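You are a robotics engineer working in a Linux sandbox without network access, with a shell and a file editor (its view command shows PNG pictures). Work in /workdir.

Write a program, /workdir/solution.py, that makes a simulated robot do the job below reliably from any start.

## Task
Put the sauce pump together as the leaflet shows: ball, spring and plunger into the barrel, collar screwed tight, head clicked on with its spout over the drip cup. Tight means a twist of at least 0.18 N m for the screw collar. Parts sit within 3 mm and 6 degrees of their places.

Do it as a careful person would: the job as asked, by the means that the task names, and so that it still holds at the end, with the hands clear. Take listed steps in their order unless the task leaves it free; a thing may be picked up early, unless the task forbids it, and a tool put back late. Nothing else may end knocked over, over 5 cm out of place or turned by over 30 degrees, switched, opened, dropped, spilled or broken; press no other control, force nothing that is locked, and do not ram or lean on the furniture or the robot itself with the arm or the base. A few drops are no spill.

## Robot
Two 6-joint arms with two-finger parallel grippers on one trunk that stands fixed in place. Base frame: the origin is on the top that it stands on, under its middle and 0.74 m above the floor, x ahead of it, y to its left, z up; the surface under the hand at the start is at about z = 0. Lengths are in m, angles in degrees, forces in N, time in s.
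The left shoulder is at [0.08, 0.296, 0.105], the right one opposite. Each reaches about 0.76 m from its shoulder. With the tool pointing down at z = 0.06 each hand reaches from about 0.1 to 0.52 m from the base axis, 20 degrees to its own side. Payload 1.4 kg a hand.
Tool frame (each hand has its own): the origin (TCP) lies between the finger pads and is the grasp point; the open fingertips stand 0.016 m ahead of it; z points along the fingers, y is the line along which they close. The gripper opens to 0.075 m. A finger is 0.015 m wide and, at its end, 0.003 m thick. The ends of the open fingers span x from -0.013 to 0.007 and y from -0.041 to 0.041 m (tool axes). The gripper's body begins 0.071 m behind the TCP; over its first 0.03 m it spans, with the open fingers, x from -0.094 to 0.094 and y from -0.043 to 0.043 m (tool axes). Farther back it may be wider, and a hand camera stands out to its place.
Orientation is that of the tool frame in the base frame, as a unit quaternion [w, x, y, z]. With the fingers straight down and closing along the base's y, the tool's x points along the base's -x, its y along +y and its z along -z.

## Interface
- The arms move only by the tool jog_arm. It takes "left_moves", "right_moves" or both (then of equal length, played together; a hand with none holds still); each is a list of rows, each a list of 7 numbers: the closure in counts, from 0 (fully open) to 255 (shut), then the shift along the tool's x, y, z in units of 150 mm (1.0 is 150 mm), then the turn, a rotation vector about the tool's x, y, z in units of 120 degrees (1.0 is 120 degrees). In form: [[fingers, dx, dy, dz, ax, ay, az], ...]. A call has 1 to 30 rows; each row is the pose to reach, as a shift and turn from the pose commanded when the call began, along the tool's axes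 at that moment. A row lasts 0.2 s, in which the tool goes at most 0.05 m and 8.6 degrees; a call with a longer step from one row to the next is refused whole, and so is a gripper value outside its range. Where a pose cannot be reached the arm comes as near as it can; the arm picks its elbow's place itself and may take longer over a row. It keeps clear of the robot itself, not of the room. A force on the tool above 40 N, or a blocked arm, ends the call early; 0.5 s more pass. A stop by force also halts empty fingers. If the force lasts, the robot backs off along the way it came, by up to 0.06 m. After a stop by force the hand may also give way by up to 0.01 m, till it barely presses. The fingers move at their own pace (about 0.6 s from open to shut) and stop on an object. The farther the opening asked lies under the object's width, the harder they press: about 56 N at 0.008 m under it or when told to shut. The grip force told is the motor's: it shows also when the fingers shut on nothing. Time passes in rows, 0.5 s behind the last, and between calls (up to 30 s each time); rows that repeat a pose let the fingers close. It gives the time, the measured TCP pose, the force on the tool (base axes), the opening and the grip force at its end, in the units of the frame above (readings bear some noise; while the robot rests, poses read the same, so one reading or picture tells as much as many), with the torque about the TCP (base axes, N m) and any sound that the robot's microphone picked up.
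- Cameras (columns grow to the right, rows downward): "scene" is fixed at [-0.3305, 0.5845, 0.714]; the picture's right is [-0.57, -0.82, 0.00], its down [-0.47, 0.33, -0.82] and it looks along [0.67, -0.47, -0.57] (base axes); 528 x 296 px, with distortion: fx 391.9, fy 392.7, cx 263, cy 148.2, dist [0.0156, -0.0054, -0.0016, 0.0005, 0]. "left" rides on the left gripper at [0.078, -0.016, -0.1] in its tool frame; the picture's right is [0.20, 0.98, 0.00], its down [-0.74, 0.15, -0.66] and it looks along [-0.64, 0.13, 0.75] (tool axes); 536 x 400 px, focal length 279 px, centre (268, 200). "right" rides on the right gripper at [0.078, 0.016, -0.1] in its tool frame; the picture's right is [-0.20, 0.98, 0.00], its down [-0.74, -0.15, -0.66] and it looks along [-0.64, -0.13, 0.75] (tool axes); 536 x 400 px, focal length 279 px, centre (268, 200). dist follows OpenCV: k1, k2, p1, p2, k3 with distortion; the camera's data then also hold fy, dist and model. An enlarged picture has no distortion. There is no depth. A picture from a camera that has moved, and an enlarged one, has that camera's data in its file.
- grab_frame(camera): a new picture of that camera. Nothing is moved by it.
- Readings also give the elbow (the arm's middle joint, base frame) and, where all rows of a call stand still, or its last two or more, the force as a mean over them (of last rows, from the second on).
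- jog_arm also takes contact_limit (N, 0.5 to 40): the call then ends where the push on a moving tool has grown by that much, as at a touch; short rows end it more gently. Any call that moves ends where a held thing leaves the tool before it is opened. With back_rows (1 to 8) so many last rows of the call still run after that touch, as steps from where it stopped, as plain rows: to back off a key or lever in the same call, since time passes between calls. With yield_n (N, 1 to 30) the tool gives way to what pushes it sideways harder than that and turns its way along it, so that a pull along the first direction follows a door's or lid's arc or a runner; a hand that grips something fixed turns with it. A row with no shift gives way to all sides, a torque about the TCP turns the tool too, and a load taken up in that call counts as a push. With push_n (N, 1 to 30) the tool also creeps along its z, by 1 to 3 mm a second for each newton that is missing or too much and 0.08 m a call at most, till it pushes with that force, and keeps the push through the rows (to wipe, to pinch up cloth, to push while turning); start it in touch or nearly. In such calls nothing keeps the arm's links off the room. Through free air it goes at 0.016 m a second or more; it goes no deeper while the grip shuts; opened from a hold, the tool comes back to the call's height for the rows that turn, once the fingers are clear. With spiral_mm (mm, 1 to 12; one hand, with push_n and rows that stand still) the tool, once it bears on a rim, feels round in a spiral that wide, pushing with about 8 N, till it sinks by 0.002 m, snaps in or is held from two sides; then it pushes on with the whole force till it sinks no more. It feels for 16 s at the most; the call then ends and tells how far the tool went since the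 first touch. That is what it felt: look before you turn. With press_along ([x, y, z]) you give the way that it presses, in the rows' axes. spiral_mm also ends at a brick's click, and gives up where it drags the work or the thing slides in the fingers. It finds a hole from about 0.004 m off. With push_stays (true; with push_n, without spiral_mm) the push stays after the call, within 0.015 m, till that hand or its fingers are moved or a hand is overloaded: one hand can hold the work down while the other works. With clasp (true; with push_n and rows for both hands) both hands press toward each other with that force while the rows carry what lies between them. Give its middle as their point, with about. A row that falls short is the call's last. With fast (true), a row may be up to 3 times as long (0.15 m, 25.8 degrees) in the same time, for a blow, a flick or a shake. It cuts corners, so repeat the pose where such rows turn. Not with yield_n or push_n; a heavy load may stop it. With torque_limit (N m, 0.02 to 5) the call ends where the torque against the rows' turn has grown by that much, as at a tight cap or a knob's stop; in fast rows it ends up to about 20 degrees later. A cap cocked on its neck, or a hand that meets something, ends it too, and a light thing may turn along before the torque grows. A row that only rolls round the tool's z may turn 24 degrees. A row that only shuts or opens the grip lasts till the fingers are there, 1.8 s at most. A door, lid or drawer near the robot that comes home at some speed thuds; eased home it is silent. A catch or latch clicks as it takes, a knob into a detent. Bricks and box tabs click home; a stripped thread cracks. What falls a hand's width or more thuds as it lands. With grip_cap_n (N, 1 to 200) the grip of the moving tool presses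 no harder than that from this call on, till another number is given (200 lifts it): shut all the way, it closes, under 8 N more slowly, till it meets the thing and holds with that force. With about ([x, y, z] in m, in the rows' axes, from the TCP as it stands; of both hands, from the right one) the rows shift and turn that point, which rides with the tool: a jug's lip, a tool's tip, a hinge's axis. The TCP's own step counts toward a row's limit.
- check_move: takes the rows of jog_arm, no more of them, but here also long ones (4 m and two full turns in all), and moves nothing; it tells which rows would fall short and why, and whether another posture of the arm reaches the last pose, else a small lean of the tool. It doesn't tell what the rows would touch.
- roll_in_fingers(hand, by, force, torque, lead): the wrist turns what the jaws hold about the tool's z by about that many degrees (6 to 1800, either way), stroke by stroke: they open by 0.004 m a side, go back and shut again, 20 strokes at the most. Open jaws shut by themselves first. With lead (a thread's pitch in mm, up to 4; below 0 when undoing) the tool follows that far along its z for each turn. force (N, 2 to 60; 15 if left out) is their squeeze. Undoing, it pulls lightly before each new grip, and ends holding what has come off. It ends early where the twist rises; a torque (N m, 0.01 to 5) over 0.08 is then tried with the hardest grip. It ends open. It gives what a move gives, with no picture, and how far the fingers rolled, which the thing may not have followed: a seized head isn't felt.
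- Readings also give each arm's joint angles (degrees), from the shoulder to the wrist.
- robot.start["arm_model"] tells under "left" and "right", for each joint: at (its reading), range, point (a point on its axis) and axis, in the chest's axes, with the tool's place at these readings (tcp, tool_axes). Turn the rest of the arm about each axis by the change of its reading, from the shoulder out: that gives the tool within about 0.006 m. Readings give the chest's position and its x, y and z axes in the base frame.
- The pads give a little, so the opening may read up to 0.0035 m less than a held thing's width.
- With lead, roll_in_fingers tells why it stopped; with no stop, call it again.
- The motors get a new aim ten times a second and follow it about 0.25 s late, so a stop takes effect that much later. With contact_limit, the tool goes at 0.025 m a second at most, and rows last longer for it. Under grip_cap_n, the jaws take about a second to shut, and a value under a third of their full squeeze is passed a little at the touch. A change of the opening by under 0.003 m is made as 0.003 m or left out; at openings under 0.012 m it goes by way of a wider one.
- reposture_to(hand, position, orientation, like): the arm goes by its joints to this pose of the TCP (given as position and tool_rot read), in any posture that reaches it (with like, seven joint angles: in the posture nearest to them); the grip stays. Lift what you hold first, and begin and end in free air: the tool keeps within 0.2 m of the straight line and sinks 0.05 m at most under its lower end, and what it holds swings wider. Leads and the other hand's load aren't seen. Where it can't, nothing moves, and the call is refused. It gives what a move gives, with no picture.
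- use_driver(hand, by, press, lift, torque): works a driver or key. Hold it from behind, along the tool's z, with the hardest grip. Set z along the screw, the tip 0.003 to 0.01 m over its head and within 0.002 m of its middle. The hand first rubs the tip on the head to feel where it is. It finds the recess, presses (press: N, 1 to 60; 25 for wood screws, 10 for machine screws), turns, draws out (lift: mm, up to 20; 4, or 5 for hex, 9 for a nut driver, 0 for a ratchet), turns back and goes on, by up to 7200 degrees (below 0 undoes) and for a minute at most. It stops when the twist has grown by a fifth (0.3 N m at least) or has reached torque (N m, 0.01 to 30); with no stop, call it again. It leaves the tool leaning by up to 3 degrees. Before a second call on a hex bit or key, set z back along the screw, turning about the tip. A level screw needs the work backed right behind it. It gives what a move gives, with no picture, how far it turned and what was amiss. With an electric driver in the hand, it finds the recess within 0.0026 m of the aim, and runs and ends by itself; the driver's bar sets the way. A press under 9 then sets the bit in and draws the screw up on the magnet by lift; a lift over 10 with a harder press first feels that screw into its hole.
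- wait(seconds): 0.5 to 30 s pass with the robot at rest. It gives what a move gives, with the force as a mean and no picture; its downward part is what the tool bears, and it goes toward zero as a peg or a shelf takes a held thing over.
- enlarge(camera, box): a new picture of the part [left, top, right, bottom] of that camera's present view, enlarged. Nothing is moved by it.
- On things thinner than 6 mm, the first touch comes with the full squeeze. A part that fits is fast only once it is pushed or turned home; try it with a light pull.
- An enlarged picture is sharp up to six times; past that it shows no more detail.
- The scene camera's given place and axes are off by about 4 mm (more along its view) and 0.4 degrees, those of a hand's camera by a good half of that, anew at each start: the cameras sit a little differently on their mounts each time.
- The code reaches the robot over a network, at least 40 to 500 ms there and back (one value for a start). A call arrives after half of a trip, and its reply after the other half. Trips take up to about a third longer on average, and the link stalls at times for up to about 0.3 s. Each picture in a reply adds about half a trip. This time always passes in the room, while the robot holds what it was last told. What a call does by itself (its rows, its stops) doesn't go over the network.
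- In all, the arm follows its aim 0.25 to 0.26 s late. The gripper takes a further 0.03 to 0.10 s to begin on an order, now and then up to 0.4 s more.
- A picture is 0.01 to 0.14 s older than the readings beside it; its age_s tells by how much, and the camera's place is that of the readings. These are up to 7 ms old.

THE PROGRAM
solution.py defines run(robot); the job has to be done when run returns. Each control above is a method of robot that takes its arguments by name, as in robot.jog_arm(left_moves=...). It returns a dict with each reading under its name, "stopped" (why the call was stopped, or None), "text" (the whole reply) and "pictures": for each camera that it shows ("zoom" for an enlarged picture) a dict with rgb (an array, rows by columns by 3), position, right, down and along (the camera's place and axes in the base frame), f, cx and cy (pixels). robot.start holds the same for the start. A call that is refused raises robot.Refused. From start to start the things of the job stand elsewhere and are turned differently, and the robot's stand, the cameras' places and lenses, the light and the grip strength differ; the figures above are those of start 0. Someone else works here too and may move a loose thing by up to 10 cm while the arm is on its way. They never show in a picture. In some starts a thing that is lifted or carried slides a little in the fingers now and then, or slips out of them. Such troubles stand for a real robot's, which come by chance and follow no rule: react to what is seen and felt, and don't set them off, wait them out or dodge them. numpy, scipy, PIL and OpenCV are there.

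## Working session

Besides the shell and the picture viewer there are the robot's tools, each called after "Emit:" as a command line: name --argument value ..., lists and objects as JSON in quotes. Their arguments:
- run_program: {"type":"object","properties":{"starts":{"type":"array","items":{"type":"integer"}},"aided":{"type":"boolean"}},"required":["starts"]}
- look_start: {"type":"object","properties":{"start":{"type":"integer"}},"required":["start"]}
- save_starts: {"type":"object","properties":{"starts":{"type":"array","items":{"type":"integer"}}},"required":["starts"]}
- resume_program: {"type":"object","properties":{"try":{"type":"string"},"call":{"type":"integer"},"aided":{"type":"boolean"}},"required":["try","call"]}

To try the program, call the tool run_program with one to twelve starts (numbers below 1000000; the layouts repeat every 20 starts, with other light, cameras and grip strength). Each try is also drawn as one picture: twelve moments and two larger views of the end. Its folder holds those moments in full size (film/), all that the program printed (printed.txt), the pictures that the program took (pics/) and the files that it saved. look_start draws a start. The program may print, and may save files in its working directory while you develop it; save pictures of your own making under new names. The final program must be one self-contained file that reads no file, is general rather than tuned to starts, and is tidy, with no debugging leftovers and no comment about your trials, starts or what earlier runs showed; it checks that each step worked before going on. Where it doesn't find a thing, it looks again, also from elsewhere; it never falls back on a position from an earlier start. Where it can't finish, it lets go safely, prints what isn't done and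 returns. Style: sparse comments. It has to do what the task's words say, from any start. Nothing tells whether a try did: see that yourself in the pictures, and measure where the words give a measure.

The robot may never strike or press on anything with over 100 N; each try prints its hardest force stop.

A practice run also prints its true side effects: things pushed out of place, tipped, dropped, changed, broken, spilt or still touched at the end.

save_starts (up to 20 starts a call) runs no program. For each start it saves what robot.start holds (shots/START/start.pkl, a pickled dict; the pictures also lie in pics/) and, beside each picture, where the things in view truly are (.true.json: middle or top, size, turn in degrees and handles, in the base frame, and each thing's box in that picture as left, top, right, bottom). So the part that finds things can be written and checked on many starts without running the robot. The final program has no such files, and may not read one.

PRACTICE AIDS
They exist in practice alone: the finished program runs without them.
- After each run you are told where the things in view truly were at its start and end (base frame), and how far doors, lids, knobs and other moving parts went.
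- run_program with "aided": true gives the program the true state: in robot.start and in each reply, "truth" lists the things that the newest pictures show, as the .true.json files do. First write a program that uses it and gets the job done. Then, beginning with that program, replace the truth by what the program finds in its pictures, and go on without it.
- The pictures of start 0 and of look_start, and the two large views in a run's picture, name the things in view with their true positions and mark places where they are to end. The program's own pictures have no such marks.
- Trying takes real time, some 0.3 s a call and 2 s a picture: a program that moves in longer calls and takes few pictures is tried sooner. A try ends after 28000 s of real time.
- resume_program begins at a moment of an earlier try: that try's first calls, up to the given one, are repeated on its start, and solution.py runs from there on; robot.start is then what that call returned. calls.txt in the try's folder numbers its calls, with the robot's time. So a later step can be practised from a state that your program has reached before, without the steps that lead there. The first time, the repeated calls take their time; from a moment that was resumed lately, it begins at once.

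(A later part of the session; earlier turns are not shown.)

```bash
cd /workdir && ls && wc -l src/*.py && cat build.py && cat x_dev.py x2.py
```

```text
base.py
build.py
dev.py
e3.py
ed.py
fm.py
kin.py
lg.py
mont.py
old
pf.py
pics
replay.py
runs
sheet.py
shots
solution.py
src
start0
u1.py
u10.py
u11.py
u12.py
u13.py
u14.py
u15.py
u16.py
u17.py
u18.py
u19.py
u2.py
u20.py
u21.py
u22.py
u23.py
u3.py
u4.py
u5.py
u6.py
u7.py
u8.py
u9.py
v
vis0.py
x1.py
x2.py
x3.py
x4.py
x5.py
x_dev.py
  180 src/a_geom.py
  277 src/b_shapes.py
  262 src/c_vision.py
  106 src/d_model.py
  247 src/e_scene.py
   87 src/f_arm.py
  168 src/g_plan.py
  184 src/h_bench.py
  230 src/i_job.py
  235 src/j_run.py
 1976 total
import glob,sys,base64,zlib
def source(upto='z'):
    return ''.join(open(f).read() for f in sorted(glob.glob('/workdir/src/*.py')) if f.split('/')[-1][0]<=upto)
if __name__=='__main__':
    s=source().rstrip()+'\n'
    for extra in sys.argv[1:]:
        if extra.endswith('.pkl'): s+='\nSTATE=%r\n'%base64.b64encode(zlib.compress(open(extra,'rb').read())); print(extra)
        else: s+='\n\n'+open(extra).read()
    open('/workdir/solution.py','w').write(s); print(len(s.splitlines()),'lines')
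# ---- development harness
import pickle, time, base64, traceback, zlib
NAMES={'sauce pump jar':'jar','square pump lid':'lid','pump barrel':'barrel','valve ball':'ball','pump spring':'spring','pump plunger':'plunger','portion ring':'ring','drip cup':'cup','screw collar':'collar','spout head':'head','left pump board':'left board','right pump board':'right board','sauce pump leaflet':'leaflet'}
np.set_printoptions(precision=1,suppress=True,linewidth=220)
class Log:
    def __init__(s,robot,n0=0): s.r=robot; s.start=robot.start; s.Refused=robot.Refused; s.truth={}; s.n=n0; s.items=[('start',{},s.strip(robot.start))]; s.f=open('log.txt','w'); s.time=0
    def strip(s,r):
        r=dict(r); r['pictures']={c:{k:v for k,v in p.items() if k!='rgb'} for c,p in r.get('pictures',{}).items()}
        for x in r.get('truth',[]):
            if x['name'] in NAMES: s.truth[NAMES[x['name']]]=x
        s.time=r.get('time',0); return r
    def __getattr__(s,n):
        def f(**k):
            s.n+=1
            try: r=getattr(s.r,n)(**k)
            except s.Refused as e: s.items.append((n,k,{'refused':str(e),'pictures':{}})); raise
            s.items.append((n,k,s.strip(r))); return r
        return f
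    def say(s,*a): print(f'[{s.n}]',*a,file=s.f,flush=True)
    def save(s): pickle.dump(s.items,open('log.pkl','wb'))
LOG=None
def say(*a): LOG.say(*a)
def dev_draw(image,poses,names):
    im=image.rgb[...,::-1].copy()
    for n in names:
        e=image.visible_edges(shape_of(n),poses[n],[(shape_of(k),T) for k,T in poses.items()])
        for u in image.project(outline(e,poses[n],image.shot.camera[:3,3])[0]): cv2.circle(im,(int(u[0]*8),int(u[1]*8)),6,(0,255,0),-1,cv2.LINE_AA,3)
    return im[::-1,::-1].copy()
def vs_truth(scene,n):
    t=LOG.truth.get(n)
    if not t or n not in scene.poses: return ''
    T=scene.poses[n]; return f" err{(apply(T,shape_of(n).middle)-t['centre'])*1000} tilt {np.degrees(lean(T)):.1f}/{t['tilt']}"
_adjust=Scene.adjust
def adjust_(self,shots,free,*a,**k):
    before=dict(self.poses); r=_adjust(self,shots,free,*a,**k)
    if len(shots)<=4 or k.get('learn'):
        say('adjust',[s.arm.hand[0] for s in shots],' | '.join(f"{n} s{self.share(n):.2f}/{self.support[n][1]:.0f} d{between(before[n],self.poses[n])[:3]*1000}{vs_truth(self,n)}" for n in free)) if free and a[0][-1]<1 or len(shots)>4 else 0
    if len(shots)<=4 and a[0][-1]<1:
        ims=[cv2.resize(dev_draw(i,self.poses,[*free,*k.get('fixed',a[1] if len(a)>1 else ())]),(536,400)) for s in shots for i in s.images]
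        cv2.imwrite(f'fit{LOG.n:04d}.jpg',np.hstack(ims))
    return r
Scene.adjust=adjust_
_send=Arm.send
def send_(self,aims,**k):
    try: return _send(self,aims,**k)
    finally:
        say(self.hand[0],len(aims),'at',self.tool()[:3,3]*1000,'F',self.force,'M',self.torque*10,'w %.1f g %.0f'%(self.width*1000,self.reply[self.hand+'_grip_force']),k or '',self.reply['stopped'] or '',{k:v for k,v in self.reply.items() if 'sound' in k or 'heard' in k} or '')
        LOG.items[-1][1]['aim']=aims[-1]
Arm.send=send_
_step=Arm.step
def step_(self,T,*a,**k):
    m=_step(self,T,*a,**k); say('  miss',m*1000,np.degrees(between(self.tool(),T)[3:])); return m
Arm.step=step_
_image=Image.__init__
def image_(self,*a): _image(self,*a); self.n=LOG.n
Image.__init__=image_
_refit=Scene.refit
def refit_(self,shots,name,doubt,*a,**k):
    A=lambda a:{k:v for k,v in a.__dict__.items() if k not in('robot','reply')}
    pickle.dump(dict(name=name,doubt=doubt.__dict__,poses=self.poses,truth=LOG.truth,arms=[A(a) for a in JOBS[0].arms],shots=[dict(hand=s.arm.hand,q=s.q,width=s.width,reading=s.reading,residue=s.residue,images=[(i.n,i.f,i.centre) for i in s.images]) for s in shots]),open(f'refit{LOG.n:04d}_{name}.pkl','wb'))
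    return _refit(self,shots,name,doubt,*a,**k)
Scene.refit=refit_
JOBS=[]
def checkpoint(job,tag):
    st=dict(n=LOG.n,tag=tag,truth=LOG.truth,job={k:v for k,v in job.__dict__.items() if k not in('robot','scene','arms','shots')},scene=job.scene.__dict__,arms=[{k:v for k,v in a.__dict__.items() if k not in('robot','reply')} for a in job.arms])
    pickle.dump(st,open(f'state_{LOG.n:04d}_{tag}.pkl','wb')); LOG.save(); say('=====',tag,'t=%.0f cpu=%.0f'%(LOG.time,time.process_time()))
STATE=None
def make_job(robot):
    global LOG
    if STATE is None:
        LOG=Log(robot); JOBS.append(Job(LOG)); return JOBS[0]
    st=pickle.loads(zlib.decompress(base64.b64decode(STATE))); LOG=Log(robot,st['n']); LOG.truth={**st['truth'],**LOG.truth}
    job=Job.__new__(Job); job.__dict__.update(st['job']); job.robot=LOG; job.scene=Scene(); job.scene.__dict__.update(st['scene']); job.arms=[]
    for d in st['arms']:
        a=Arm.__new__(Arm); a.__dict__.update(d); a.robot=LOG; job.arms.append(a)
    job.__dict__.setdefault('lost',{}); job.__dict__.setdefault('tight',False); JOBS.append(job); return job
UPTO=None
def brief(n):
    t=LOG.truth.get(n); return f"{n}{t['centre']}y{t['yaw']}t{t['tilt']}" if t else ''
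def wrap_(cls,fn,after=None):
    old=getattr(cls,fn)
    def new(self,*a,**k):
        tag=fn+' '+(a[0] if a and isinstance(a[0],str) else '')
        say('>',tag)
        try: r=old(self,*a,**k)
        except Setback as e: say('!!',tag,e); raise
        if after: say('<',tag,after(self,r,*a))
        return r
    setattr(cls,fn,new)
def off_(j,n): return (np.array(j.offset(n))*[1000,1000,1/DEG,1/DEG] if n in j.scene.poses and 'jar' in j.scene.poses else 'lost',brief(n))
wrap_(Job,'check',lambda j,r,n,*a:off_(j,n)); wrap_(Job,'lower',lambda j,r,n,*a:('%.1f'%(r*1000),brief(n))); wrap_(Job,'find'); wrap_(Job,'confirm',lambda j,r,n,T,*a:(r,apply(T,shape_of(n).middle)*1000,brief(n)))
wrap_(Job,'set_down'); wrap_(Job,'screw',lambda j,r:j.tight); wrap_(Job,'settle_head'); wrap_(Job,'carry'); wrap_(Job,'line_up')
wrap_(Job,'grasp',lambda j,r,n,m:(m.arm.hand,'cost %.1f tilt %.0f'%(m.cost,np.degrees(np.arccos(-m.take[2,2])))))
def run(robot):
    job=make_job(robot)
    try:
        if not job.scene.poses: job.take_stock(); checkpoint(job,'survey')
        for name in PARTS:
            if name in job.built: continue
            job.install(name); checkpoint(job,name)
            if name==UPTO: break
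    except Setback as e: print('GIVING UP',e); say('!! giving up',e)
    except Exception: print(traceback.format_exc()[-300:]); say(traceback.format_exc())
    try: job.withdraw(); print('built',len(job.built)-1,'cpu %.0f'%time.process_time())
    finally: LOG.save()
```

```bash
cd /workdir && cat src/a_geom.py src/b_shapes.py src/c_vision.py
```

```text
"""Puts the sauce pump together, guided by the two hand cameras.

Edge models of the parts are fitted to the pictures; the same fit calibrates the arms.
Lengths are in metres and angles in radians, except that shapes are drawn up in millimetres.
"""
import copy
import itertools
from functools import lru_cache, partial

import cv2
import numpy as np
from numpy.linalg import inv, norm
from scipy.spatial import ConvexHull
from scipy.spatial.transform import Rotation

MM = 0.001
DEG = np.pi / 180
UP = np.array([0.0, 0.0, 1.0])


class Setback(Exception):
    """A step that did not work out."""


# ---------------------------------------------------------------- geometry

def unit(v):
    return v / (norm(v, axis=-1, keepdims=True) + 1e-12)


def rot(vector):
    return Rotation.from_rotvec(np.array(vector, float)).as_matrix()


def rx(a):
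    c, s = np.cos(a), np.sin(a)
    return np.array([[1, 0, 0], [0, c, -s], [0, s, c]])


def ry(a):
    c, s = np.cos(a), np.sin(a)
    return np.array([[c, 0, s], [0, 1, 0], [-s, 0, c]])


def rz(a):
    c, s = np.cos(a), np.sin(a)
    return np.array([[c, -s, 0], [s, c, 0], [0, 0, 1]])


def pose(R=np.eye(3), p=(0, 0, 0)):
    T = np.zeros(np.shape(R)[:-2] + (4, 4))
    T[..., :3, :3], T[..., :3, 3], T[..., 3, 3] = R, p, 1
    return T


def shift(*p):
    return pose(p=p)


def apply(T, points):
    return np.asarray(points) @ T[:3, :3].T + T[:3, 3]


def twisted(T, step):
    """T shifted by step[:3] and turned about its own origin by step[3:], both in base axes."""
    return pose(rot(step[..., 3:]) @ T[..., :3, :3], T[..., :3, 3] + step[..., :3])


def between(A, B):
    """The step for which twisted(A, step) is B."""
    return np.r_[B[:3, 3] - A[:3, 3], Rotation.from_matrix(B[:3, :3] @ A[:3, :3].T).as_rotvec()]


def about(point, R):
    return pose(R, point - R @ point)


def spread(level, height, tilt, yaw):
    """Standard deviations of a step, from millimetres and degrees."""
    return np.array([level * MM, level * MM, height * MM, tilt * DEG, tilt * DEG, yaw * DEG])


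def swing(a, b):
    """The smallest rotation that takes direction a to direction b."""
    axis = np.cross(a, b)
    return rot(unit(axis) * np.arctan2(norm(axis), np.dot(a, b)))


def lean(T):
    return np.arccos(np.clip(T[2, 2], -1, 1))


def heading(v):
    return np.arctan2(v[1], v[0])


def wrap(angle, period=2 * np.pi):
    return (angle + period / 2) % period - period / 2


def raised(T, height):
    return shift(0, 0, height) @ T


def turned_like(T, other, period=0):
    """T turned about its own axis, by whole periods if any, so as to be most like the other pose."""
    M = T[:3, :3].T @ other[:3, :3]
    angle = np.arctan2(M[1, 0] - M[0, 1], M[0, 0] + M[1, 1])
    return T @ pose(rz(angle - wrap(angle, period) if period else angle))


def line(A, B, length=0.02, angle=6 * DEG):
    step = between(A, B)
    n = int(max(1, np.ceil(norm(step[:3]) / length), np.ceil(norm(step[3:]) / angle)))
    return [twisted(A, step * i / n) for i in range(1, n + 1)]


# ---------------------------------------------------------------- kinematics

SIDE = {"left": 1, "right": -1}
SHOULDER = {hand: np.array([0.06, 0.3 * side, 0.105]) for hand, side in SIDE.items()}
LOWEST = np.array([-148, -88, -55, -88, -88, -118]) * DEG
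HIGHEST = np.array([173, 118, 85, 88, 88, 118]) * DEG
LINKS = [(rz, 2, (0, 0, 0)), (ry, 1, (0.02, 0, 0)), (ry, 1, (0, 0, 0.264)),
         (ry, 1, (0.245, 0, 0.06)), (rz, 2, (0.074, 0, 0)), (rx, 0, (0, 0, 0))]
MASSES = [(0, (0, 0, 0)), (1.4, (0, 0, 0.13)), (1.0, (0.12, 0, 0.05)),
          (0.45, (0.06, 0, 0)), (0.4, (0.03, 0, 0)), (0.7, (0.08, 0, 0))]
TOOL = pose(ry(90 * DEG), (0.1663, 0, -0.044))


def frames(hand, q):
    """The frames of the six links and of the tool."""
    T, found = pose(p=SHOULDER[hand]), []
    for (turn, _, offset), angle in zip(LINKS, q):
        T = T @ pose(turn(angle), offset)
        found.append(T)
    return found + [T @ TOOL]


def forward(hand, q):
    return frames(hand, q)[-1]


def joints_for(hand, T):
    """The joint angles that reach the tool pose T, or None."""
    R = T[:3, :3] @ TOOL[:3, :3].T
    wrist = T[:3, 3] - R @ TOOL[:3, 3] - SHOULDER[hand]
    M = rz(-heading(wrist)) @ R
    pitch = np.arctan2(-M[2, 0], M[0, 0])
    out = np.hypot(*wrist[:2]) - 0.02 - 0.074 * np.cos(pitch)
    up = wrist[2] + 0.074 * np.sin(pitch)
    a, b, d = 0.264, np.hypot(0.245, 0.06), np.hypot(out, up)
    if not a - b < d < a + b:
        return None
    shoulder = np.arctan2(out, up) - np.arccos((a * a + d * d - b * b) / (2 * a * d))
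    elbow = np.pi - np.arccos((a * a + b * b - d * d) / (2 * a * b)) - np.arctan2(0.245, 0.06)
    return np.array([heading(wrist), shoulder, elbow, pitch - shoulder - elbow,
                     np.arcsin(np.clip(M[1, 0], -1, 1)), np.arctan2(-M[1, 2], M[1, 1])])


def joint_room(q):
    return -1 if q is None else min((q - LOWEST).min(), (HIGHEST - q).min())


def jacobian(links, point):
    """The step of a point on the hand for a turn of each joint."""
    axes = np.array([T[:3, axis] for T, (_, axis, _) in zip(links, LINKS)])
    return np.r_[np.cross(axes, point - np.array(links)[:6, :3, 3]).T, axes.T]


def gravity_torques(links):
    return sum(9.81 * mass * jacobian(links, apply(links[i], centre))[2] * (np.arange(6) <= i)
               for i, (mass, centre) in enumerate(MASSES))


def pointing(azimuth, tilt):
    """Fingers down, then swung by tilt toward the azimuth; they close level."""
    return rz(azimuth) @ ry(np.pi - tilt)


# ---------------------------------------------------------------- shapes

class Solid:
    """A convex body."""

    def __init__(self, corners, opaque):
        hull = ConvexHull(corners)
        self.corners, self.faces, self.opaque = corners[hull.vertices], corners[hull.simplices], opaque
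        self.planes = np.unique(hull.equations.round(6), axis=0)
        self.middle = (corners.min(0) + corners.max(0)) / 2
        self.radius = norm(corners - self.middle, axis=1).max()

    def distance(self, points):
        return (points @ self.planes[:, :3].T + self.planes[:, 3]).max(1)

    def hides(self, eye, rays, margin):
        slope = rays @ self.planes[:, :3].T + 1e-12
        t = (margin - self.planes[:, :3] @ eye - self.planes[:, 3]) / slope
        return np.where(slope < 0, t, 0).max(1, initial=0) < np.where(slope > 0, t, 1).min(1, initial=1)

    def surface(self, spacing):
        points = [self.corners]
        for face in self.faces:
            n = int(norm(face - np.roll(face, 1, 0), axis=1).max() / spacing * 2) + 1
            points.append(np.array([(i, j, n - i - j) for i in range(n + 1) for j in range(n + 1 - i)]) @ face / n)
        points = np.vstack(points)
        _, first = np.unique((points / spacing).round(), axis=0, return_index=True)
        return points[first]


def circle(radius, z, count=24, at=(0, 0)):
    a = np.arange(count) * 2 * np.pi / count
    return np.c_[at[0] + radius * np.cos(a), at[1] + radius * np.sin(a), np.full(count, z)]


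class Shape:
    """Edges to look for, coloured spots and convex solids.

    An edge sample holds a point, a direction, a radius (for the outline of something round)
    and whether it can be expected to show from any side.
    """
    SPACING = 1.0

    def __init__(self, colour=None):
        self.edges, self.solids, self.colour = np.zeros((0, 8)), [], colour
        self.spots = np.zeros((0, 3))

    def curve(self, points, radius=0, plain=True):
        points = np.array(points, float)
        run = np.r_[0, np.cumsum(norm(np.diff(points, axis=0), axis=1))]
        at = np.linspace(0, run[-1], int(run[-1] / self.SPACING) + 2)
        points = np.stack([np.interp(at, run, c) for c in points.T], 1) * MM
        for r in {radius, -radius}:
            tail = np.tile([r * MM, plain], (len(at) - 1, 1))
            samples = np.c_[(points[1:] + points[:-1]) / 2, unit(np.diff(points, axis=0)), tail]
            self.edges = np.vstack([self.edges, samples])
        return self

    def loop(self, points, plain=True):
        return self.curve([*points, points[0]], 0, plain)

    def ring(self, radius, z, at=(0, 0), plain=True):
        return self.loop(circle(radius, z, 96, at), plain)

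    def rectangle(self, x, y, z, plain=True):
        return self.loop([(x[0], y[0], z), (x[1], y[0], z), (x[1], y[1], z), (x[0], y[1], z)], plain)

    def solid(self, corners, opaque=True):
        self.solids.append(Solid(np.array(corners, float) * MM, opaque))
        return self

    def block(self, x, y, z, opaque=True):
        return self.solid(list(itertools.product(x, y, z)), opaque)

    def bar(self, a, b, radius, opaque=True, sides=24):
        rim = circle(radius, 0, sides) @ swing(UP, unit(np.subtract(b, a) + 1e-6)).T
        return self.solid(np.vstack([rim + a, rim + b]), opaque)

    def box(self, x, y, z):
        for corner in itertools.product(x, y):
            self.curve([(*corner, z[0]), (*corner, z[1])], plain=False)
        return self.rectangle(x, y, z[1]).rectangle(x, y, z[0], plain=False).block(x, y, z)

    def rod(self, a, b, radius, opaque=True):
        return self.curve([a, b], radius).bar(a, b, radius, opaque)

    def drum(self, radius, z, at=(0, 0), bevel=0, opaque=True):
        self.curve([(*at, z[0]), (*at, z[1] - bevel)], radius).ring(radius, z[0], at, plain=False)
        for drop in (0, bevel) if bevel > 2 else (bevel / 3,):
            self.ring(radius - bevel + drop, z[1] - drop, at)
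        levels = [(radius, z[0]), (radius, z[1] - bevel), (radius - bevel, z[1])]
        return self.solid(np.vstack([circle(r, h, at=at) for r, h in levels]), opaque)

    def paint(self, points):
        self.spots = np.vstack([self.spots, np.array(points) * MM])
        return self

    def finish(self, spacing=4):
        self.edges = self.edges[np.argsort(np.arange(len(self.edges)) * 0.618034 % 1)]
        self.plain = self.edges[self.edges[:, 7] > 0].astype(np.float32)
        self.corners = np.vstack([s.corners for s in self.solids])
        self.skin = np.vstack([s.surface(spacing * MM) for s in self.solids])
        self.middle = (self.corners.min(0) + self.corners.max(0)) / 2
        self.radius = norm(self.corners - self.middle, axis=1).max()
        return self


def board_shape():
    grid = list(itertools.product((-75, -25, 25, 75), (-105, -35, 35, 105), (9,)))
    return Shape("wood").box((-85, 85), (-115, 115), (0, 9)).paint(grid)


def jar_shape():
    half = (-55.5, 55.5)
    jar = Shape("dark").box((-61.7, 61.7), (-137.4, 61.1), (0, 11.7)).ring(23, 11.7, (0, -101.3))
    jar.rectangle(half, half, 108).rectangle(half, half, 100, plain=False).block(half, half, (11.7, 108), False)
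    return jar.paint(list(itertools.product((-50, 0, 50), (-128, -70, -30, 40), (11.7,))))


def lid_shape():
    lid = Shape("dark").box((-56.8, 56.8), (-56.8, 56.8), (8, 11.9)).block((-50, 50), (-50, 50), (0, 8))
    lid.rectangle((-50, 50), (-50, 50), 0, plain=False).drum(20.9, (12, 34), bevel=1.4).ring(17, 34)
    return lid.paint(list(itertools.product((-48, -20, 20, 48), (-48, -20, 20, 48), (12,))))


def barrel_shape():
    barrel = Shape("clear").rod((0, 0, 3), (0, 0, 105), 15, opaque=False).bar((0, 0, 0), (0, 0, 3), 13, opaque=False)
    barrel.ring(13, 0, plain=False).drum(19.3, (105, 119), bevel=1).ring(13.5, 119)
    return barrel.paint([(0, 0, z) for z in range(8, 100, 8)])


def spring_shape():
    height = np.linspace(2.5, 57.5, 400)
    angle = 2 * np.pi * (height - 30) / 6.05
    spring = Shape("busy").curve(np.c_[10 * np.cos(angle), 10 * np.sin(angle), height], 0.85)
    for z in (0.9, 59.1):
        spring.curve(circle(10, z, 48)[np.arange(49) % 48], 0.85)
    spring.bar((0, 0, 0), (0, 0, 60), 11, opaque=False)
    return spring.paint([(0, 0, z) for z in range(4, 60, 4)])


def ball_shape():
    ball = Shape()
    for a in np.arange(12) * 15 * DEG:
        for axis in np.eye(3):
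            d = rot(axis * a) @ np.roll(axis, 1) * 0.1
            ball.curve([(0, 0, 7) - d, (0, 0, 7) + d], 7)
    return ball.solid(np.vstack([circle(6.9 * np.sin(a), 7 + 6.9 * np.cos(a), 12) for a in np.arange(7) * 30 * DEG]))


def head_shape():
    head = Shape("orange").drum(15.7, (0, 17.5)).drum(18.9, (17.5, 27.4), bevel=2.1)
    head.rod((0, -19, 19.3), (0, -92, 18.8), 4.5).rod((0, -102, 12), (0, -102, 3), 4.5)
    return head.bar((0, -92, 18.8), (0, -102, 12), 4.5).paint(np.vstack([circle(13, 27, 10), circle(4, 27, 3)]))


def cup_shape():
    cup = Shape().drum(22, (1.6, 9.7)).drum(25.6, (13.3, 30.5)).ring(24.5, 30.5, plain=False)
    return cup.solid(np.vstack([circle(22, 9.7), circle(25.6, 13.3)])).solid(np.vstack([circle(20.4, 0), circle(22, 1.6)]))


def leaflet_shape():
    face = [(-210, 0, 0), (210, 0, 0), (210, 134, 265), (-210, 134, 265)]
    spots = [(x, z * 134 / 265, z) for x in (-203, 203) for z in range(10, 260, 30)] + [(x, 3, 6) for x in range(-180, 200, 30)]
    return Shape("paper").loop(face).solid(face + [(-210, 193, 0), (210, 193, 0)]).paint(spots)


@lru_cache(None)
def shape_of(name):
    return {
        "left board": lambda: board_shape().box((-75, 75), (35.5, 85.5), (9, 39))
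        .ring(16, 39, (42, 60.5)).ring(12.4, 39, (-42, 60.5)),
        "right board": lambda: board_shape().box((-11.8, 11.8), (68.2, 91.8), (9, 21.3))
        .drum(7, (9, 31), (-48, 80), bevel=2),
        "leaflet": leaflet_shape,
        "jar": jar_shape,
        "lid": lid_shape,
        "barrel": barrel_shape,
        "ball": ball_shape,
        "spring": spring_shape,
        "plunger": lambda: Shape("blue").drum(9.5, (0, 21)).drum(11.3, (2, 7.7)).drum(11.3, (21.2, 29.2))
        .drum(6, (29, 99)).drum(4.5, (99, 113), bevel=2).paint(circle(9, 29, 8)),
        "collar": lambda: Shape("teal").drum(25.8, (0, 36), bevel=2.8).ring(6.7, 36).paint(circle(17, 36, 12)),
        "ring": lambda: Shape("red").drum(12.9, (0, 12)).ring(6.5, 12).paint(circle(10, 12, 12)),
        "head": head_shape,
        "cup": cup_shape,
    }[name]().finish(10 if name in ("left board", "right board", "leaflet", "jar") else 4)


# The camera's side of a finger and its slanted far side; y counts outward from the pad.
FINGER_EDGE = np.array([(7.7, 22.7, -53.2), (7.9, 6.3, -14.4), (7.8, 1.4, 12.9)])
FINGER_BACK = np.array([(2.5, -0.4, 13.8), (-3.3, -0.7, 12.5), (-15.8, -0.7, -1.5),
                        (-30, 0, -17.7), (-47.5, 1, -37.7)])


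@lru_cache(None)
def finger_shape(side):
    tip = [(7, 0, 16), (7, 3, 16), (-4, 0, 16), (-4, 3, 16), (-14, 0, 3), (-14, 3, 3),
           (8, 0, -14), (8, 6.5, -14), (-27, 0, -14), (-27, 5, -14)]
    root = tip[6:] + [(8, 0, -60), (8, 23, -60), (8, 23, -53), (-68, 0, -60), (-68, 14, -60), (-30, 23, -60)]
    flip = np.array([1, side, 1])
    finger = Shape().solid(tip * flip).solid(root * flip).curve(FINGER_EDGE * flip).curve(FINGER_BACK * flip)
    if side < 0:
        finger.block((-30, 8), (-26, 37), (-69, -60)).block((-94, -30), (-26, 0), (-69, -60))
    else:
        finger.block((-30, 8), (0, 26), (-69, -60)).block((-94, -30), (-37, 26), (-69, -60))
< truncated lines 387-429 >
...n = apply(back, eye)
        rays = (points - eye) @ T[:3, :3]
        lengths = norm(rays, axis=1) + 1e-9
        for solid in shape.solids:
            if solid.opaque:
                offset = solid.middle - origin
                along = np.clip(rays @ offset / lengths, 0, lengths)
                near = offset @ offset - 2 * along * (rays @ offset) / lengths + along ** 2 < (solid.radius + 0.003) ** 2
                near &= ~result
                result[near] = solid.hides(origin, rays[near], margin)
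    return result


def gap(points, bodies, far=0.03):
    """The least distance from the points to the bodies, up to far."""
    least = far
    low, high = points.min(0), points.max(0)
    for shape, T in bodies:
        middle = apply(T, shape.middle)
        if norm(np.maximum(0, np.maximum(low - middle, middle - high))) < shape.radius + least:
            local = (points - T[:3, 3]) @ T[:3, :3]
            squares = (local * local).sum(1)
            for solid in shape.solids:
                near = squares - 2 * local @ solid.middle < (solid.radius + far) ** 2 - solid.middle @ solid.middle
                if near.any():
                    least = min(least, solid.distance(local[near]).min())
    return least


# ---------------------------------------------------------------- pictures

def ramp(x, low, high):
    return np.clip((x - low) / (high - low), 0, 1)


class Image:
    """One picture of a shot, as log brightness relative to the table's grey."""
    DIRECTIONS = 8

    def __init__(self, shot, picture):
        self.shot, self.f = shot, float(picture["f"])
        self.centre = np.array([picture["cx"], picture["cy"]]) - 0.5
        self.rgb = np.asarray(picture["rgb"])
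        self.size = np.array(self.rgb.shape[1::-1])
        self.log = cv2.GaussianBlur(np.log(self.rgb.astype(np.float32) + 25), (0, 0), 0.7)
        self.cache, self.open, self.unexplained = {}, None, 1

    def project(self, points):
        local = (points - self.shot.camera[:3, 3]) @ self.shot.camera[:3, :3]
        return self.centre + self.f * local[..., :2] / np.maximum(local[..., 2:], 1e-3)

    def contains(self, points, border=4):
        pixels = self.project(points)
        return ((pixels > border) & (pixels < self.size - 1 - border)).all(-1)

    def rays(self, cell):
        u, v = np.meshgrid(*(np.arange(cell / 2, n, cell) - c for n, c in zip(self.size, self.centre + 0.5)))
        return np.dstack([u / self.f, v / self.f, np.ones_like(u)]) @ self.shot.camera[:3, :3].T

    def open_view(self):
        """1 where the robot does not block the view."""
        if self.open is None:
            rays, eye = self.rays(4), self.shot.camera[:3, 3]
            blocked = hidden(eye, eye + 0.6 * rays.reshape(-1, 3), self.shot.robot_bodies(), 2 * MM)
            blocked = cv2.dilate(blocked.reshape(rays.shape[:2]).astype(np.uint8), np.ones((2, 2)))
            self.open = 1 - cv2.resize(blocked, tuple(self.size), interpolation=cv2.INTER_NEAREST)
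        return self.open

    def ignore(self, bodies):
        """Leaves what these bodies explain out of the evidence. Of flat solids that is only the rim."""
        self.cache, self.unexplained = {}, np.ones(self.size[::-1], np.uint8)
        for shape, T in bodies:
            for solid in shape.solids:
                points = apply(T, solid.corners)
                if apply(inv(self.shot.camera), points)[:, 2].min() > 0.01:
                    hull = cv2.convexHull(self.project(points).astype(np.int32))
                    cv2.polylines(self.unexplained, [hull], True, 0, 4)
                    if points[:, 2].max() > 13 * MM:
                        cv2.fillConvexPoly(self.unexplained, hull, 0)
                    else:
                        top = points[points[:, 2] > points[:, 2].mean()]
                        cv2.polylines(self.unexplained, [cv2.convexHull(self.project(top).astype(np.int32))], True, 0, 4)

    def edge_strength(self):
        gx, gy = (cv2.Sobel(self.log, cv2.CV_32F, *order, scale=0.25) for order in ((1, 0), (0, 1)))
        gx, gy = (np.dstack([g.mean(2), 2 * (g - g.mean(2, keepdims=True))]) for g in (gx, gy))
        xx, yy, xy = (gx * gx).sum(2), (gy * gy).sum(2), (gx * gy).sum(2)
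        power = np.hypot(xx - yy, 2 * xy)
        return power / (power + 0.07 ** 2), np.arctan2(2 * xy, xx - yy) / 2 + np.pi / 2

    def colour_share(self, colour):
        r, g, b = (self.log - self.shot.arm.grey).transpose(2, 0, 1)
        if colour == "busy":
            return ramp(cv2.GaussianBlur(self.edge_strength()[0], (0, 0), 2.5), 0.25, 0.7) * ramp(abs(r - g), 0.4, 0.25)
        return {"wood": ramp(r - b, 0.15, 0.35) * ramp(r - g, 0.5, 0.35),
                "paper": ramp(r - b, 0.03, 0.12) * ramp(g, -0.3, -0.1),
                "dark": ramp(g, -0.15, -0.55) * ramp(abs(r - g), 0.35, 0.2) * ramp(r - b, 0.4, 0.2),
                "clear": ramp(b - r, 0.04, 0.14) * ramp(g, -0.4, -0.2),
                "blue": ramp(b - r, 0.35, 0.7) * ramp(b - g, 0.1, 0.3),
                "teal": ramp(g - r, 0.15, 0.4) * ramp(b - g, 0.35, 0.2),
                "red": ramp(r - g, 0.45, 0.75) * ramp(g - b, 0.35, 0.2),
                "orange": ramp(r - g, 0.25, 0.45) * ramp(g - b, 0.15, 0.35)}[colour]

    def layer(self, kind, level):
        """Evidence for edges by direction, or for a colour, in cells of 2**level pixels."""
        if (kind, level) not in self.cache:
            cell, free = 2 ** level, self.open_view() * self.unexplained

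            def shrink(a, pool):
                a = cv2.dilate(a, np.ones((cell, cell)), anchor=(0, 0)) if pool else cv2.blur(a, (cell, cell), anchor=(0, 0))
                return a[::cell, ::cell]

            seen = shrink(free.astype(np.float32), False)
            if kind == "seen":
                layers = [seen]
            elif kind == "edges":
                strength, angle = self.edge_strength()
                layers = []
                for k in range(self.DIRECTIONS):
                    off = abs(wrap(angle - k * np.pi / self.DIRECTIONS, np.pi))
                    pooled = shrink((strength * free * ramp(off, 26 * DEG, 12 * DEG)).astype(np.float32), True)
                    pooled = cv2.GaussianBlur(pooled, (0, 0), 0.7) - 0.7 * cv2.GaussianBlur(pooled, (0, 0), 4)
                    layers.append(pooled * seen)
            else:
                layers = [shrink((self.colour_share(kind) * free).astype(np.float32), False) - 0.6 * seen]
            self.cache[kind, level] = np.pad(np.array(layers, np.float16), ((0, 0), (1, 1), (1, 1)))
        return self.cache[kind, level]

    def sample(self, kind, level, local, channel=0):
        layer, cell = self.layer(kind, level), 2 ** level
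        scale = np.float32(self.f / cell) / np.maximum(local[:, 2], 0.01)
        u, v = (np.clip(local[:, i] * scale + np.float32((self.centre[i] + 0.5) / cell + 1), 0, layer.shape[2 - i] - 1)
                for i in (0, 1))
        return layer[channel, v.astype(np.int32), u.astype(np.int32)].sum(1, dtype=np.float32)

    def evidence(self, shape, poses, blur, count):
        """For each pose: the sums of edge and of colour evidence, and of how much of each is in view."""
        T = (inv(self.shot.camera) @ poses).astype(np.float32)
        middle = T[:, :3, :3] @ shape.middle + T[:, :3, 3]
        slack = shape.radius + middle[:, 2:] * self.size / 2 / self.f
        off = middle[:, :2] - middle[:, 2:] * (self.size / 2 - self.centre) / self.f
        near = (abs(off) < slack).all(1) & (middle[:, 2] > 0.03) & (norm(middle, axis=1) < 0.48)
        sums = np.zeros((4, len(poses)), np.float32)
        if near.any():
            R, origin = T[near, :3, :3], T[near, :3, 3:]
            level = int(np.clip(np.log2(blur * self.f / np.median(middle[near, 2])).round(), 0, 5))
            edges = shape.plain[:count]
            P, D = R @ edges[:, :3].T + origin, R @ edges[:, 3:6].T
            side = np.cross(D, P, axis=1)
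            P += side * (edges[:, 6] / (norm(side, axis=1, keepdims=True) + np.float32(1e-9)))
            direction = np.rint(np.arctan2(side[:, 0], -side[:, 1]) * np.float32(self.DIRECTIONS / np.pi))
            sums[0, near] = self.sample("edges", level, P, direction.astype(np.int32) % self.DIRECTIONS) / len(edges)
            sums[1, near] = self.sample("seen", level, P) / len(edges)
            if len(shape.spots):
                P = R @ shape.spots.T.astype(np.float32) + origin
                sums[2, near] = self.sample(shape.colour, level, P) / len(shape.spots)
                sums[3, near] = self.sample("seen", level, P) / len(shape.spots)
        return sums

    def visible_edges(self, shape, T, bodies):
        """The edge samples of a shape that this picture should show."""
        eye = self.shot.camera[:3, 3]
        spacing = max(5 * norm(apply(T, shape.middle) - eye) / self.f, 1.2 * MM)
        edges = shape.edges[:max(40, int(len(shape.edges) * Shape.SPACING * MM / spacing))]
        edges = edges[self.contains(outline(edges, T, eye)[0])]
        points = outline(edges, T, eye)[0]
        keep = ~hidden(eye, points, self.shot.robot_bodies(), 1.5 * MM)
        keep[keep] = ~hidden(eye, points[keep], bodies, -0.35 * MM)
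        return edges[keep]

    def find_edges(self, edges, T, reach):
        """For each sample: its point, its normal, the way to the best edge nearby, its clarity, the pixel size."""
        points, along, normal = outline(edges, T, self.shot.camera[:3, 3])
        pixel = 1e-4 / norm(self.project(points + 1e-4 * normal) - self.project(points), axis=1)
        pixel = np.maximum(pixel, 0.1 * MM)
        width = np.maximum(reach / pixel, 1.2)
        half = int(min(2.2 * width.max(), 60)) + 2
        steps = np.arange(-half - 2, half + 3)
        profile = 0
        for side in (-1.2, 0, 1.2):
            offsets = steps[:, None] * normal[:, None] + side * along[:, None]
            at = self.project(points[:, None] + offsets * pixel[:, None, None]).astype(np.float32)
            profile = profile + cv2.remap(self.log, at, None, cv2.INTER_LINEAR, borderMode=cv2.BORDER_REPLICATE) / 3
        slope = profile[:, 2:] - profile[:, :-2]
        grey = slope.mean(2, keepdims=True)
        strength = np.sqrt(grey[..., 0] ** 2 + 4 * ((slope - grey) ** 2).sum(2))
        inner, steps = strength[:, 1:-1], steps[2:-2]
        merit = ((inner >= strength[:, :-2]) & (inner >= strength[:, 2:])) * inner / (inner + 0.1)
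        best = (merit * np.exp(-0.5 * (steps / width[:, None]) ** 2)).argmax(1)
        a, b, c = (strength[np.arange(len(best)), best + i] for i in range(3))
        way = steps[best] + np.clip(0.5 * (a - c) / np.minimum(a - 2 * b + c, -1e-6), -0.5, 0.5)
        return points, normal, way * pixel, b * b / (b * b + 0.05 ** 2), pixel


class Match:
    """A thing's edge samples against one picture."""

    def __init__(self, image, edges, T, reach):
        self.points, self.normal, self.way, clarity, pixel = image.find_edges(edges, T, reach)
        noise = np.hypot(0.7 * pixel, 0.3 * MM)
        self.weight, self.scale = clarity / (1.5 * noise) ** 2, np.maximum(reach / 2.5, noise)
        self.tally = np.array([(clarity * (abs(self.way) < 1.3 * noise)) @ edges[:, 7], edges[:, 7].sum()])

    def slopes(self, pivot):
        return np.c_[self.normal, np.cross(self.points - pivot, self.normal)]


def robust_step(prior, moved, terms):
    """The step that best meets the terms (unknowns, slopes, match), and what is then known of it."""
    step = np.zeros(len(moved))
    for _ in range(4):
        H, g = prior.copy(), -prior @ moved
        for at, J, match in terms:
            weighted = J.T * (match.weight / (1 + ((match.way - J @ step[at]) / match.scale) ** 2) ** 2)
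            H[np.ix_(at, at)] += weighted @ J
            g[at] += weighted @ match.way
        step = np.linalg.solve(H, g)
    return step, H


class Doubt:
    """How far a thing's pose may be off: a step along given axes about a point of it, and a spin."""

    def __init__(self, step, spin=0.01, axes=np.eye(3), pivot=None):
        self.deviation, self.axes, self.pivot = np.r_[step, spin * DEG], axes, pivot

    def frame(self, shape, T):
        return pose(self.axes, apply(T, shape.middle if self.pivot is None else self.pivot))

    def moved(self, shape, T, steps):
        frame = self.frame(shape, T)
        return frame @ twisted(np.eye(4), steps[..., :6]) @ inv(frame) @ T @ pose(rot(steps[..., 6:] * UP))

    def knowledge(self, shape, T):
        lever = np.cross(self.axes.T, T[:3, 3] - self.frame(shape, T)[:3, 3]).T
        root = np.block([[self.axes, lever, np.zeros((3, 1))], [np.zeros((3, 3)), self.axes, T[:3, 2:3]]]) * self.deviation
        return inv(root @ root.T)


def outline(edges, T, eye):
    """Points, directions and normals of edge samples as seen from the eye."""
    points, along = apply(T, edges[:, :3]), edges[:, 3:6] @ T[:3, :3].T
    normal = np.cross(along, points - eye)
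    distance = norm(normal, axis=1, keepdims=True) + 1e-9
    normal, radius = normal / distance, edges[:, 6:7]
    return points + normal * radius / np.sqrt(np.maximum(1 - (radius / distance) ** 2, 0.5)), along, normal


class Shot:
    """What one hand's camera saw from one place."""
    knowledge = np.diag(spread(0.4, 0.4, 0.12, 0.12) ** -2)

    def __init__(self, arm, other, picture):
        self.arm, self.q, self.width = arm, arm.q, arm.width
        self.other_bodies = other.bodies()
        axes = Rotation.from_matrix(np.c_[picture["right"], picture["down"], picture["along"]])
        self.reading = pose(axes.as_matrix(), picture["position"])
        self.residue = np.zeros(6)
        self.images = [Image(self, picture)]
        self.place()

    def place(self):
        self.camera = twisted(self.arm.true_camera(self.reading, self.q), self.residue)

    def tool(self):
        return self.camera @ inv(self.arm.mount)

    def robot_bodies(self):
        return hand_bodies(self.arm.hand, self.tool(), self.width) + self.other_bodies


def likeness(images, shape, poses, blur, count=60):
    """How well each of the poses explains the images; poses may be a function of the image."""
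    edges, edges_seen, colour, colour_seen = sum(
        image.evidence(shape, poses(image) if callable(poses) else poses, blur, count) for image in images)
    slack = 0.25 * min(len(images), 4)
    return edges / (edges_seen + slack) + 0.4 * colour / (colour_seen + slack)


def climb(merit, deviation, blurs, rng, count=300):
    """Cross-entropy search for the step with the greatest merit(steps, blur)."""
    mean, covariance = np.zeros(len(deviation)), np.diag(deviation ** 2)
    for blur in blurs:
        steps = rng.multivariate_normal(mean, covariance, count)
        steps[0] = mean
        merits = merit(steps, blur) - 0.002 * ((steps / deviation) ** 2).sum(1)
        elite = steps[np.argsort(-merits)[:count // 12]]
        mean, covariance = elite.mean(0), np.cov(elite.T) * 1.2 + 0.1 * covariance
    return mean
```

```bash
cd /workdir && sed -n 195,255p src/b_shapes.py
```

```text
@lru_cache(None)
def finger_shape(side):
    tip = [(7, 0, 16), (7, 3, 16), (-4, 0, 16), (-4, 3, 16), (-14, 0, 3), (-14, 3, 3),
           (8, 0, -14), (8, 6.5, -14), (-27, 0, -14), (-27, 5, -14)]
    root = tip[6:] + [(8, 0, -60), (8, 23, -60), (8, 23, -53), (-68, 0, -60), (-68, 14, -60), (-30, 23, -60)]
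    flip = np.array([1, side, 1])
    finger = Shape().solid(tip * flip).solid(root * flip).curve(FINGER_EDGE * flip).curve(FINGER_BACK * flip)
    if side < 0:
        finger.block((-30, 8), (-26, 37), (-69, -60)).block((-94, -30), (-26, 0), (-69, -60))
    else:
        finger.block((-30, 8), (0, 26), (-69, -60)).block((-94, -30), (-37, 26), (-69, -60))
    return finger.finish(5)


@lru_cache(None)
def palm_shape(side):
    palm = Shape().block((-94, 8), (-45, 45), (-100, -69)).bar((-44, 0, -100), (-44, 0, -166), 33, sides=12)
    camera = np.array(list(itertools.product((-18, 18), (-18, 18), (-26, 2)))) @ ry(-41 * DEG).T
    palm.solid(camera + (78.4, -16.2 * side, -100.5), opaque=False)
    return palm.bar((-14, 0, -128), (80, -16 * side, -122), 14, opaque=False, sides=8).finish(10)


@lru_cache(None)
def link_shape(index):
    bars = {0: [((0, 0, -105), (0, 0, 35), 56)],
            1: [((0, 0, 0), (0, 0, 264), 32), ((0, -42, 264), (0, 42, 264), 36)],
            2: [((0, 0, 0), (45, 0, 60), 32), ((45, 0, 60), (245, 0, 60), 28), ((245, -42, 60), (245, 42, 60), 34)],
            3: [((0, 0, 0), (74, 0, 0), 34), ((74, 0, -35), (74, 0, 75), 34)],
            "mast": [((-10, 0, 0), (-10, 0, 60), 48), ((-10, 0, 60), (-60, 0, 600), 25)]}[index]
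    link = Shape()
    for a, b, radius in bars:
        link.bar(a, b, radius, sides=10)
    return link.finish(20)


def hand_bodies(hand, tool, width):
    fingers = [(finger_shape(side), tool @ shift(0, side * width / 2, 0)) for side in (1, -1)]
    return fingers + [(palm_shape(SIDE[hand]), tool)]


def link_bodies(links):
    return [(link_shape(i), T) for i, T in enumerate(links[:4])]


def skin_of(bodies):
    return np.vstack([apply(T, shape.skin) for shape, T in bodies])


def hidden(eye, points, bodies, margin):
    """Which of the points lie behind one of the (shape, pose) bodies."""
    result = np.zeros(len(points), bool)
    for shape, T in bodies:
        back = inv(T)
        origin = apply(back, eye)
        rays = (points - eye) @ T[:3, :3]
        lengths = norm(rays, axis=1) + 1e-9
        for solid in shape.solids:
            if solid.opaque:
                offset = solid.middle - origin
                along = np.clip(rays @ offset / lengths, 0, lengths)
```

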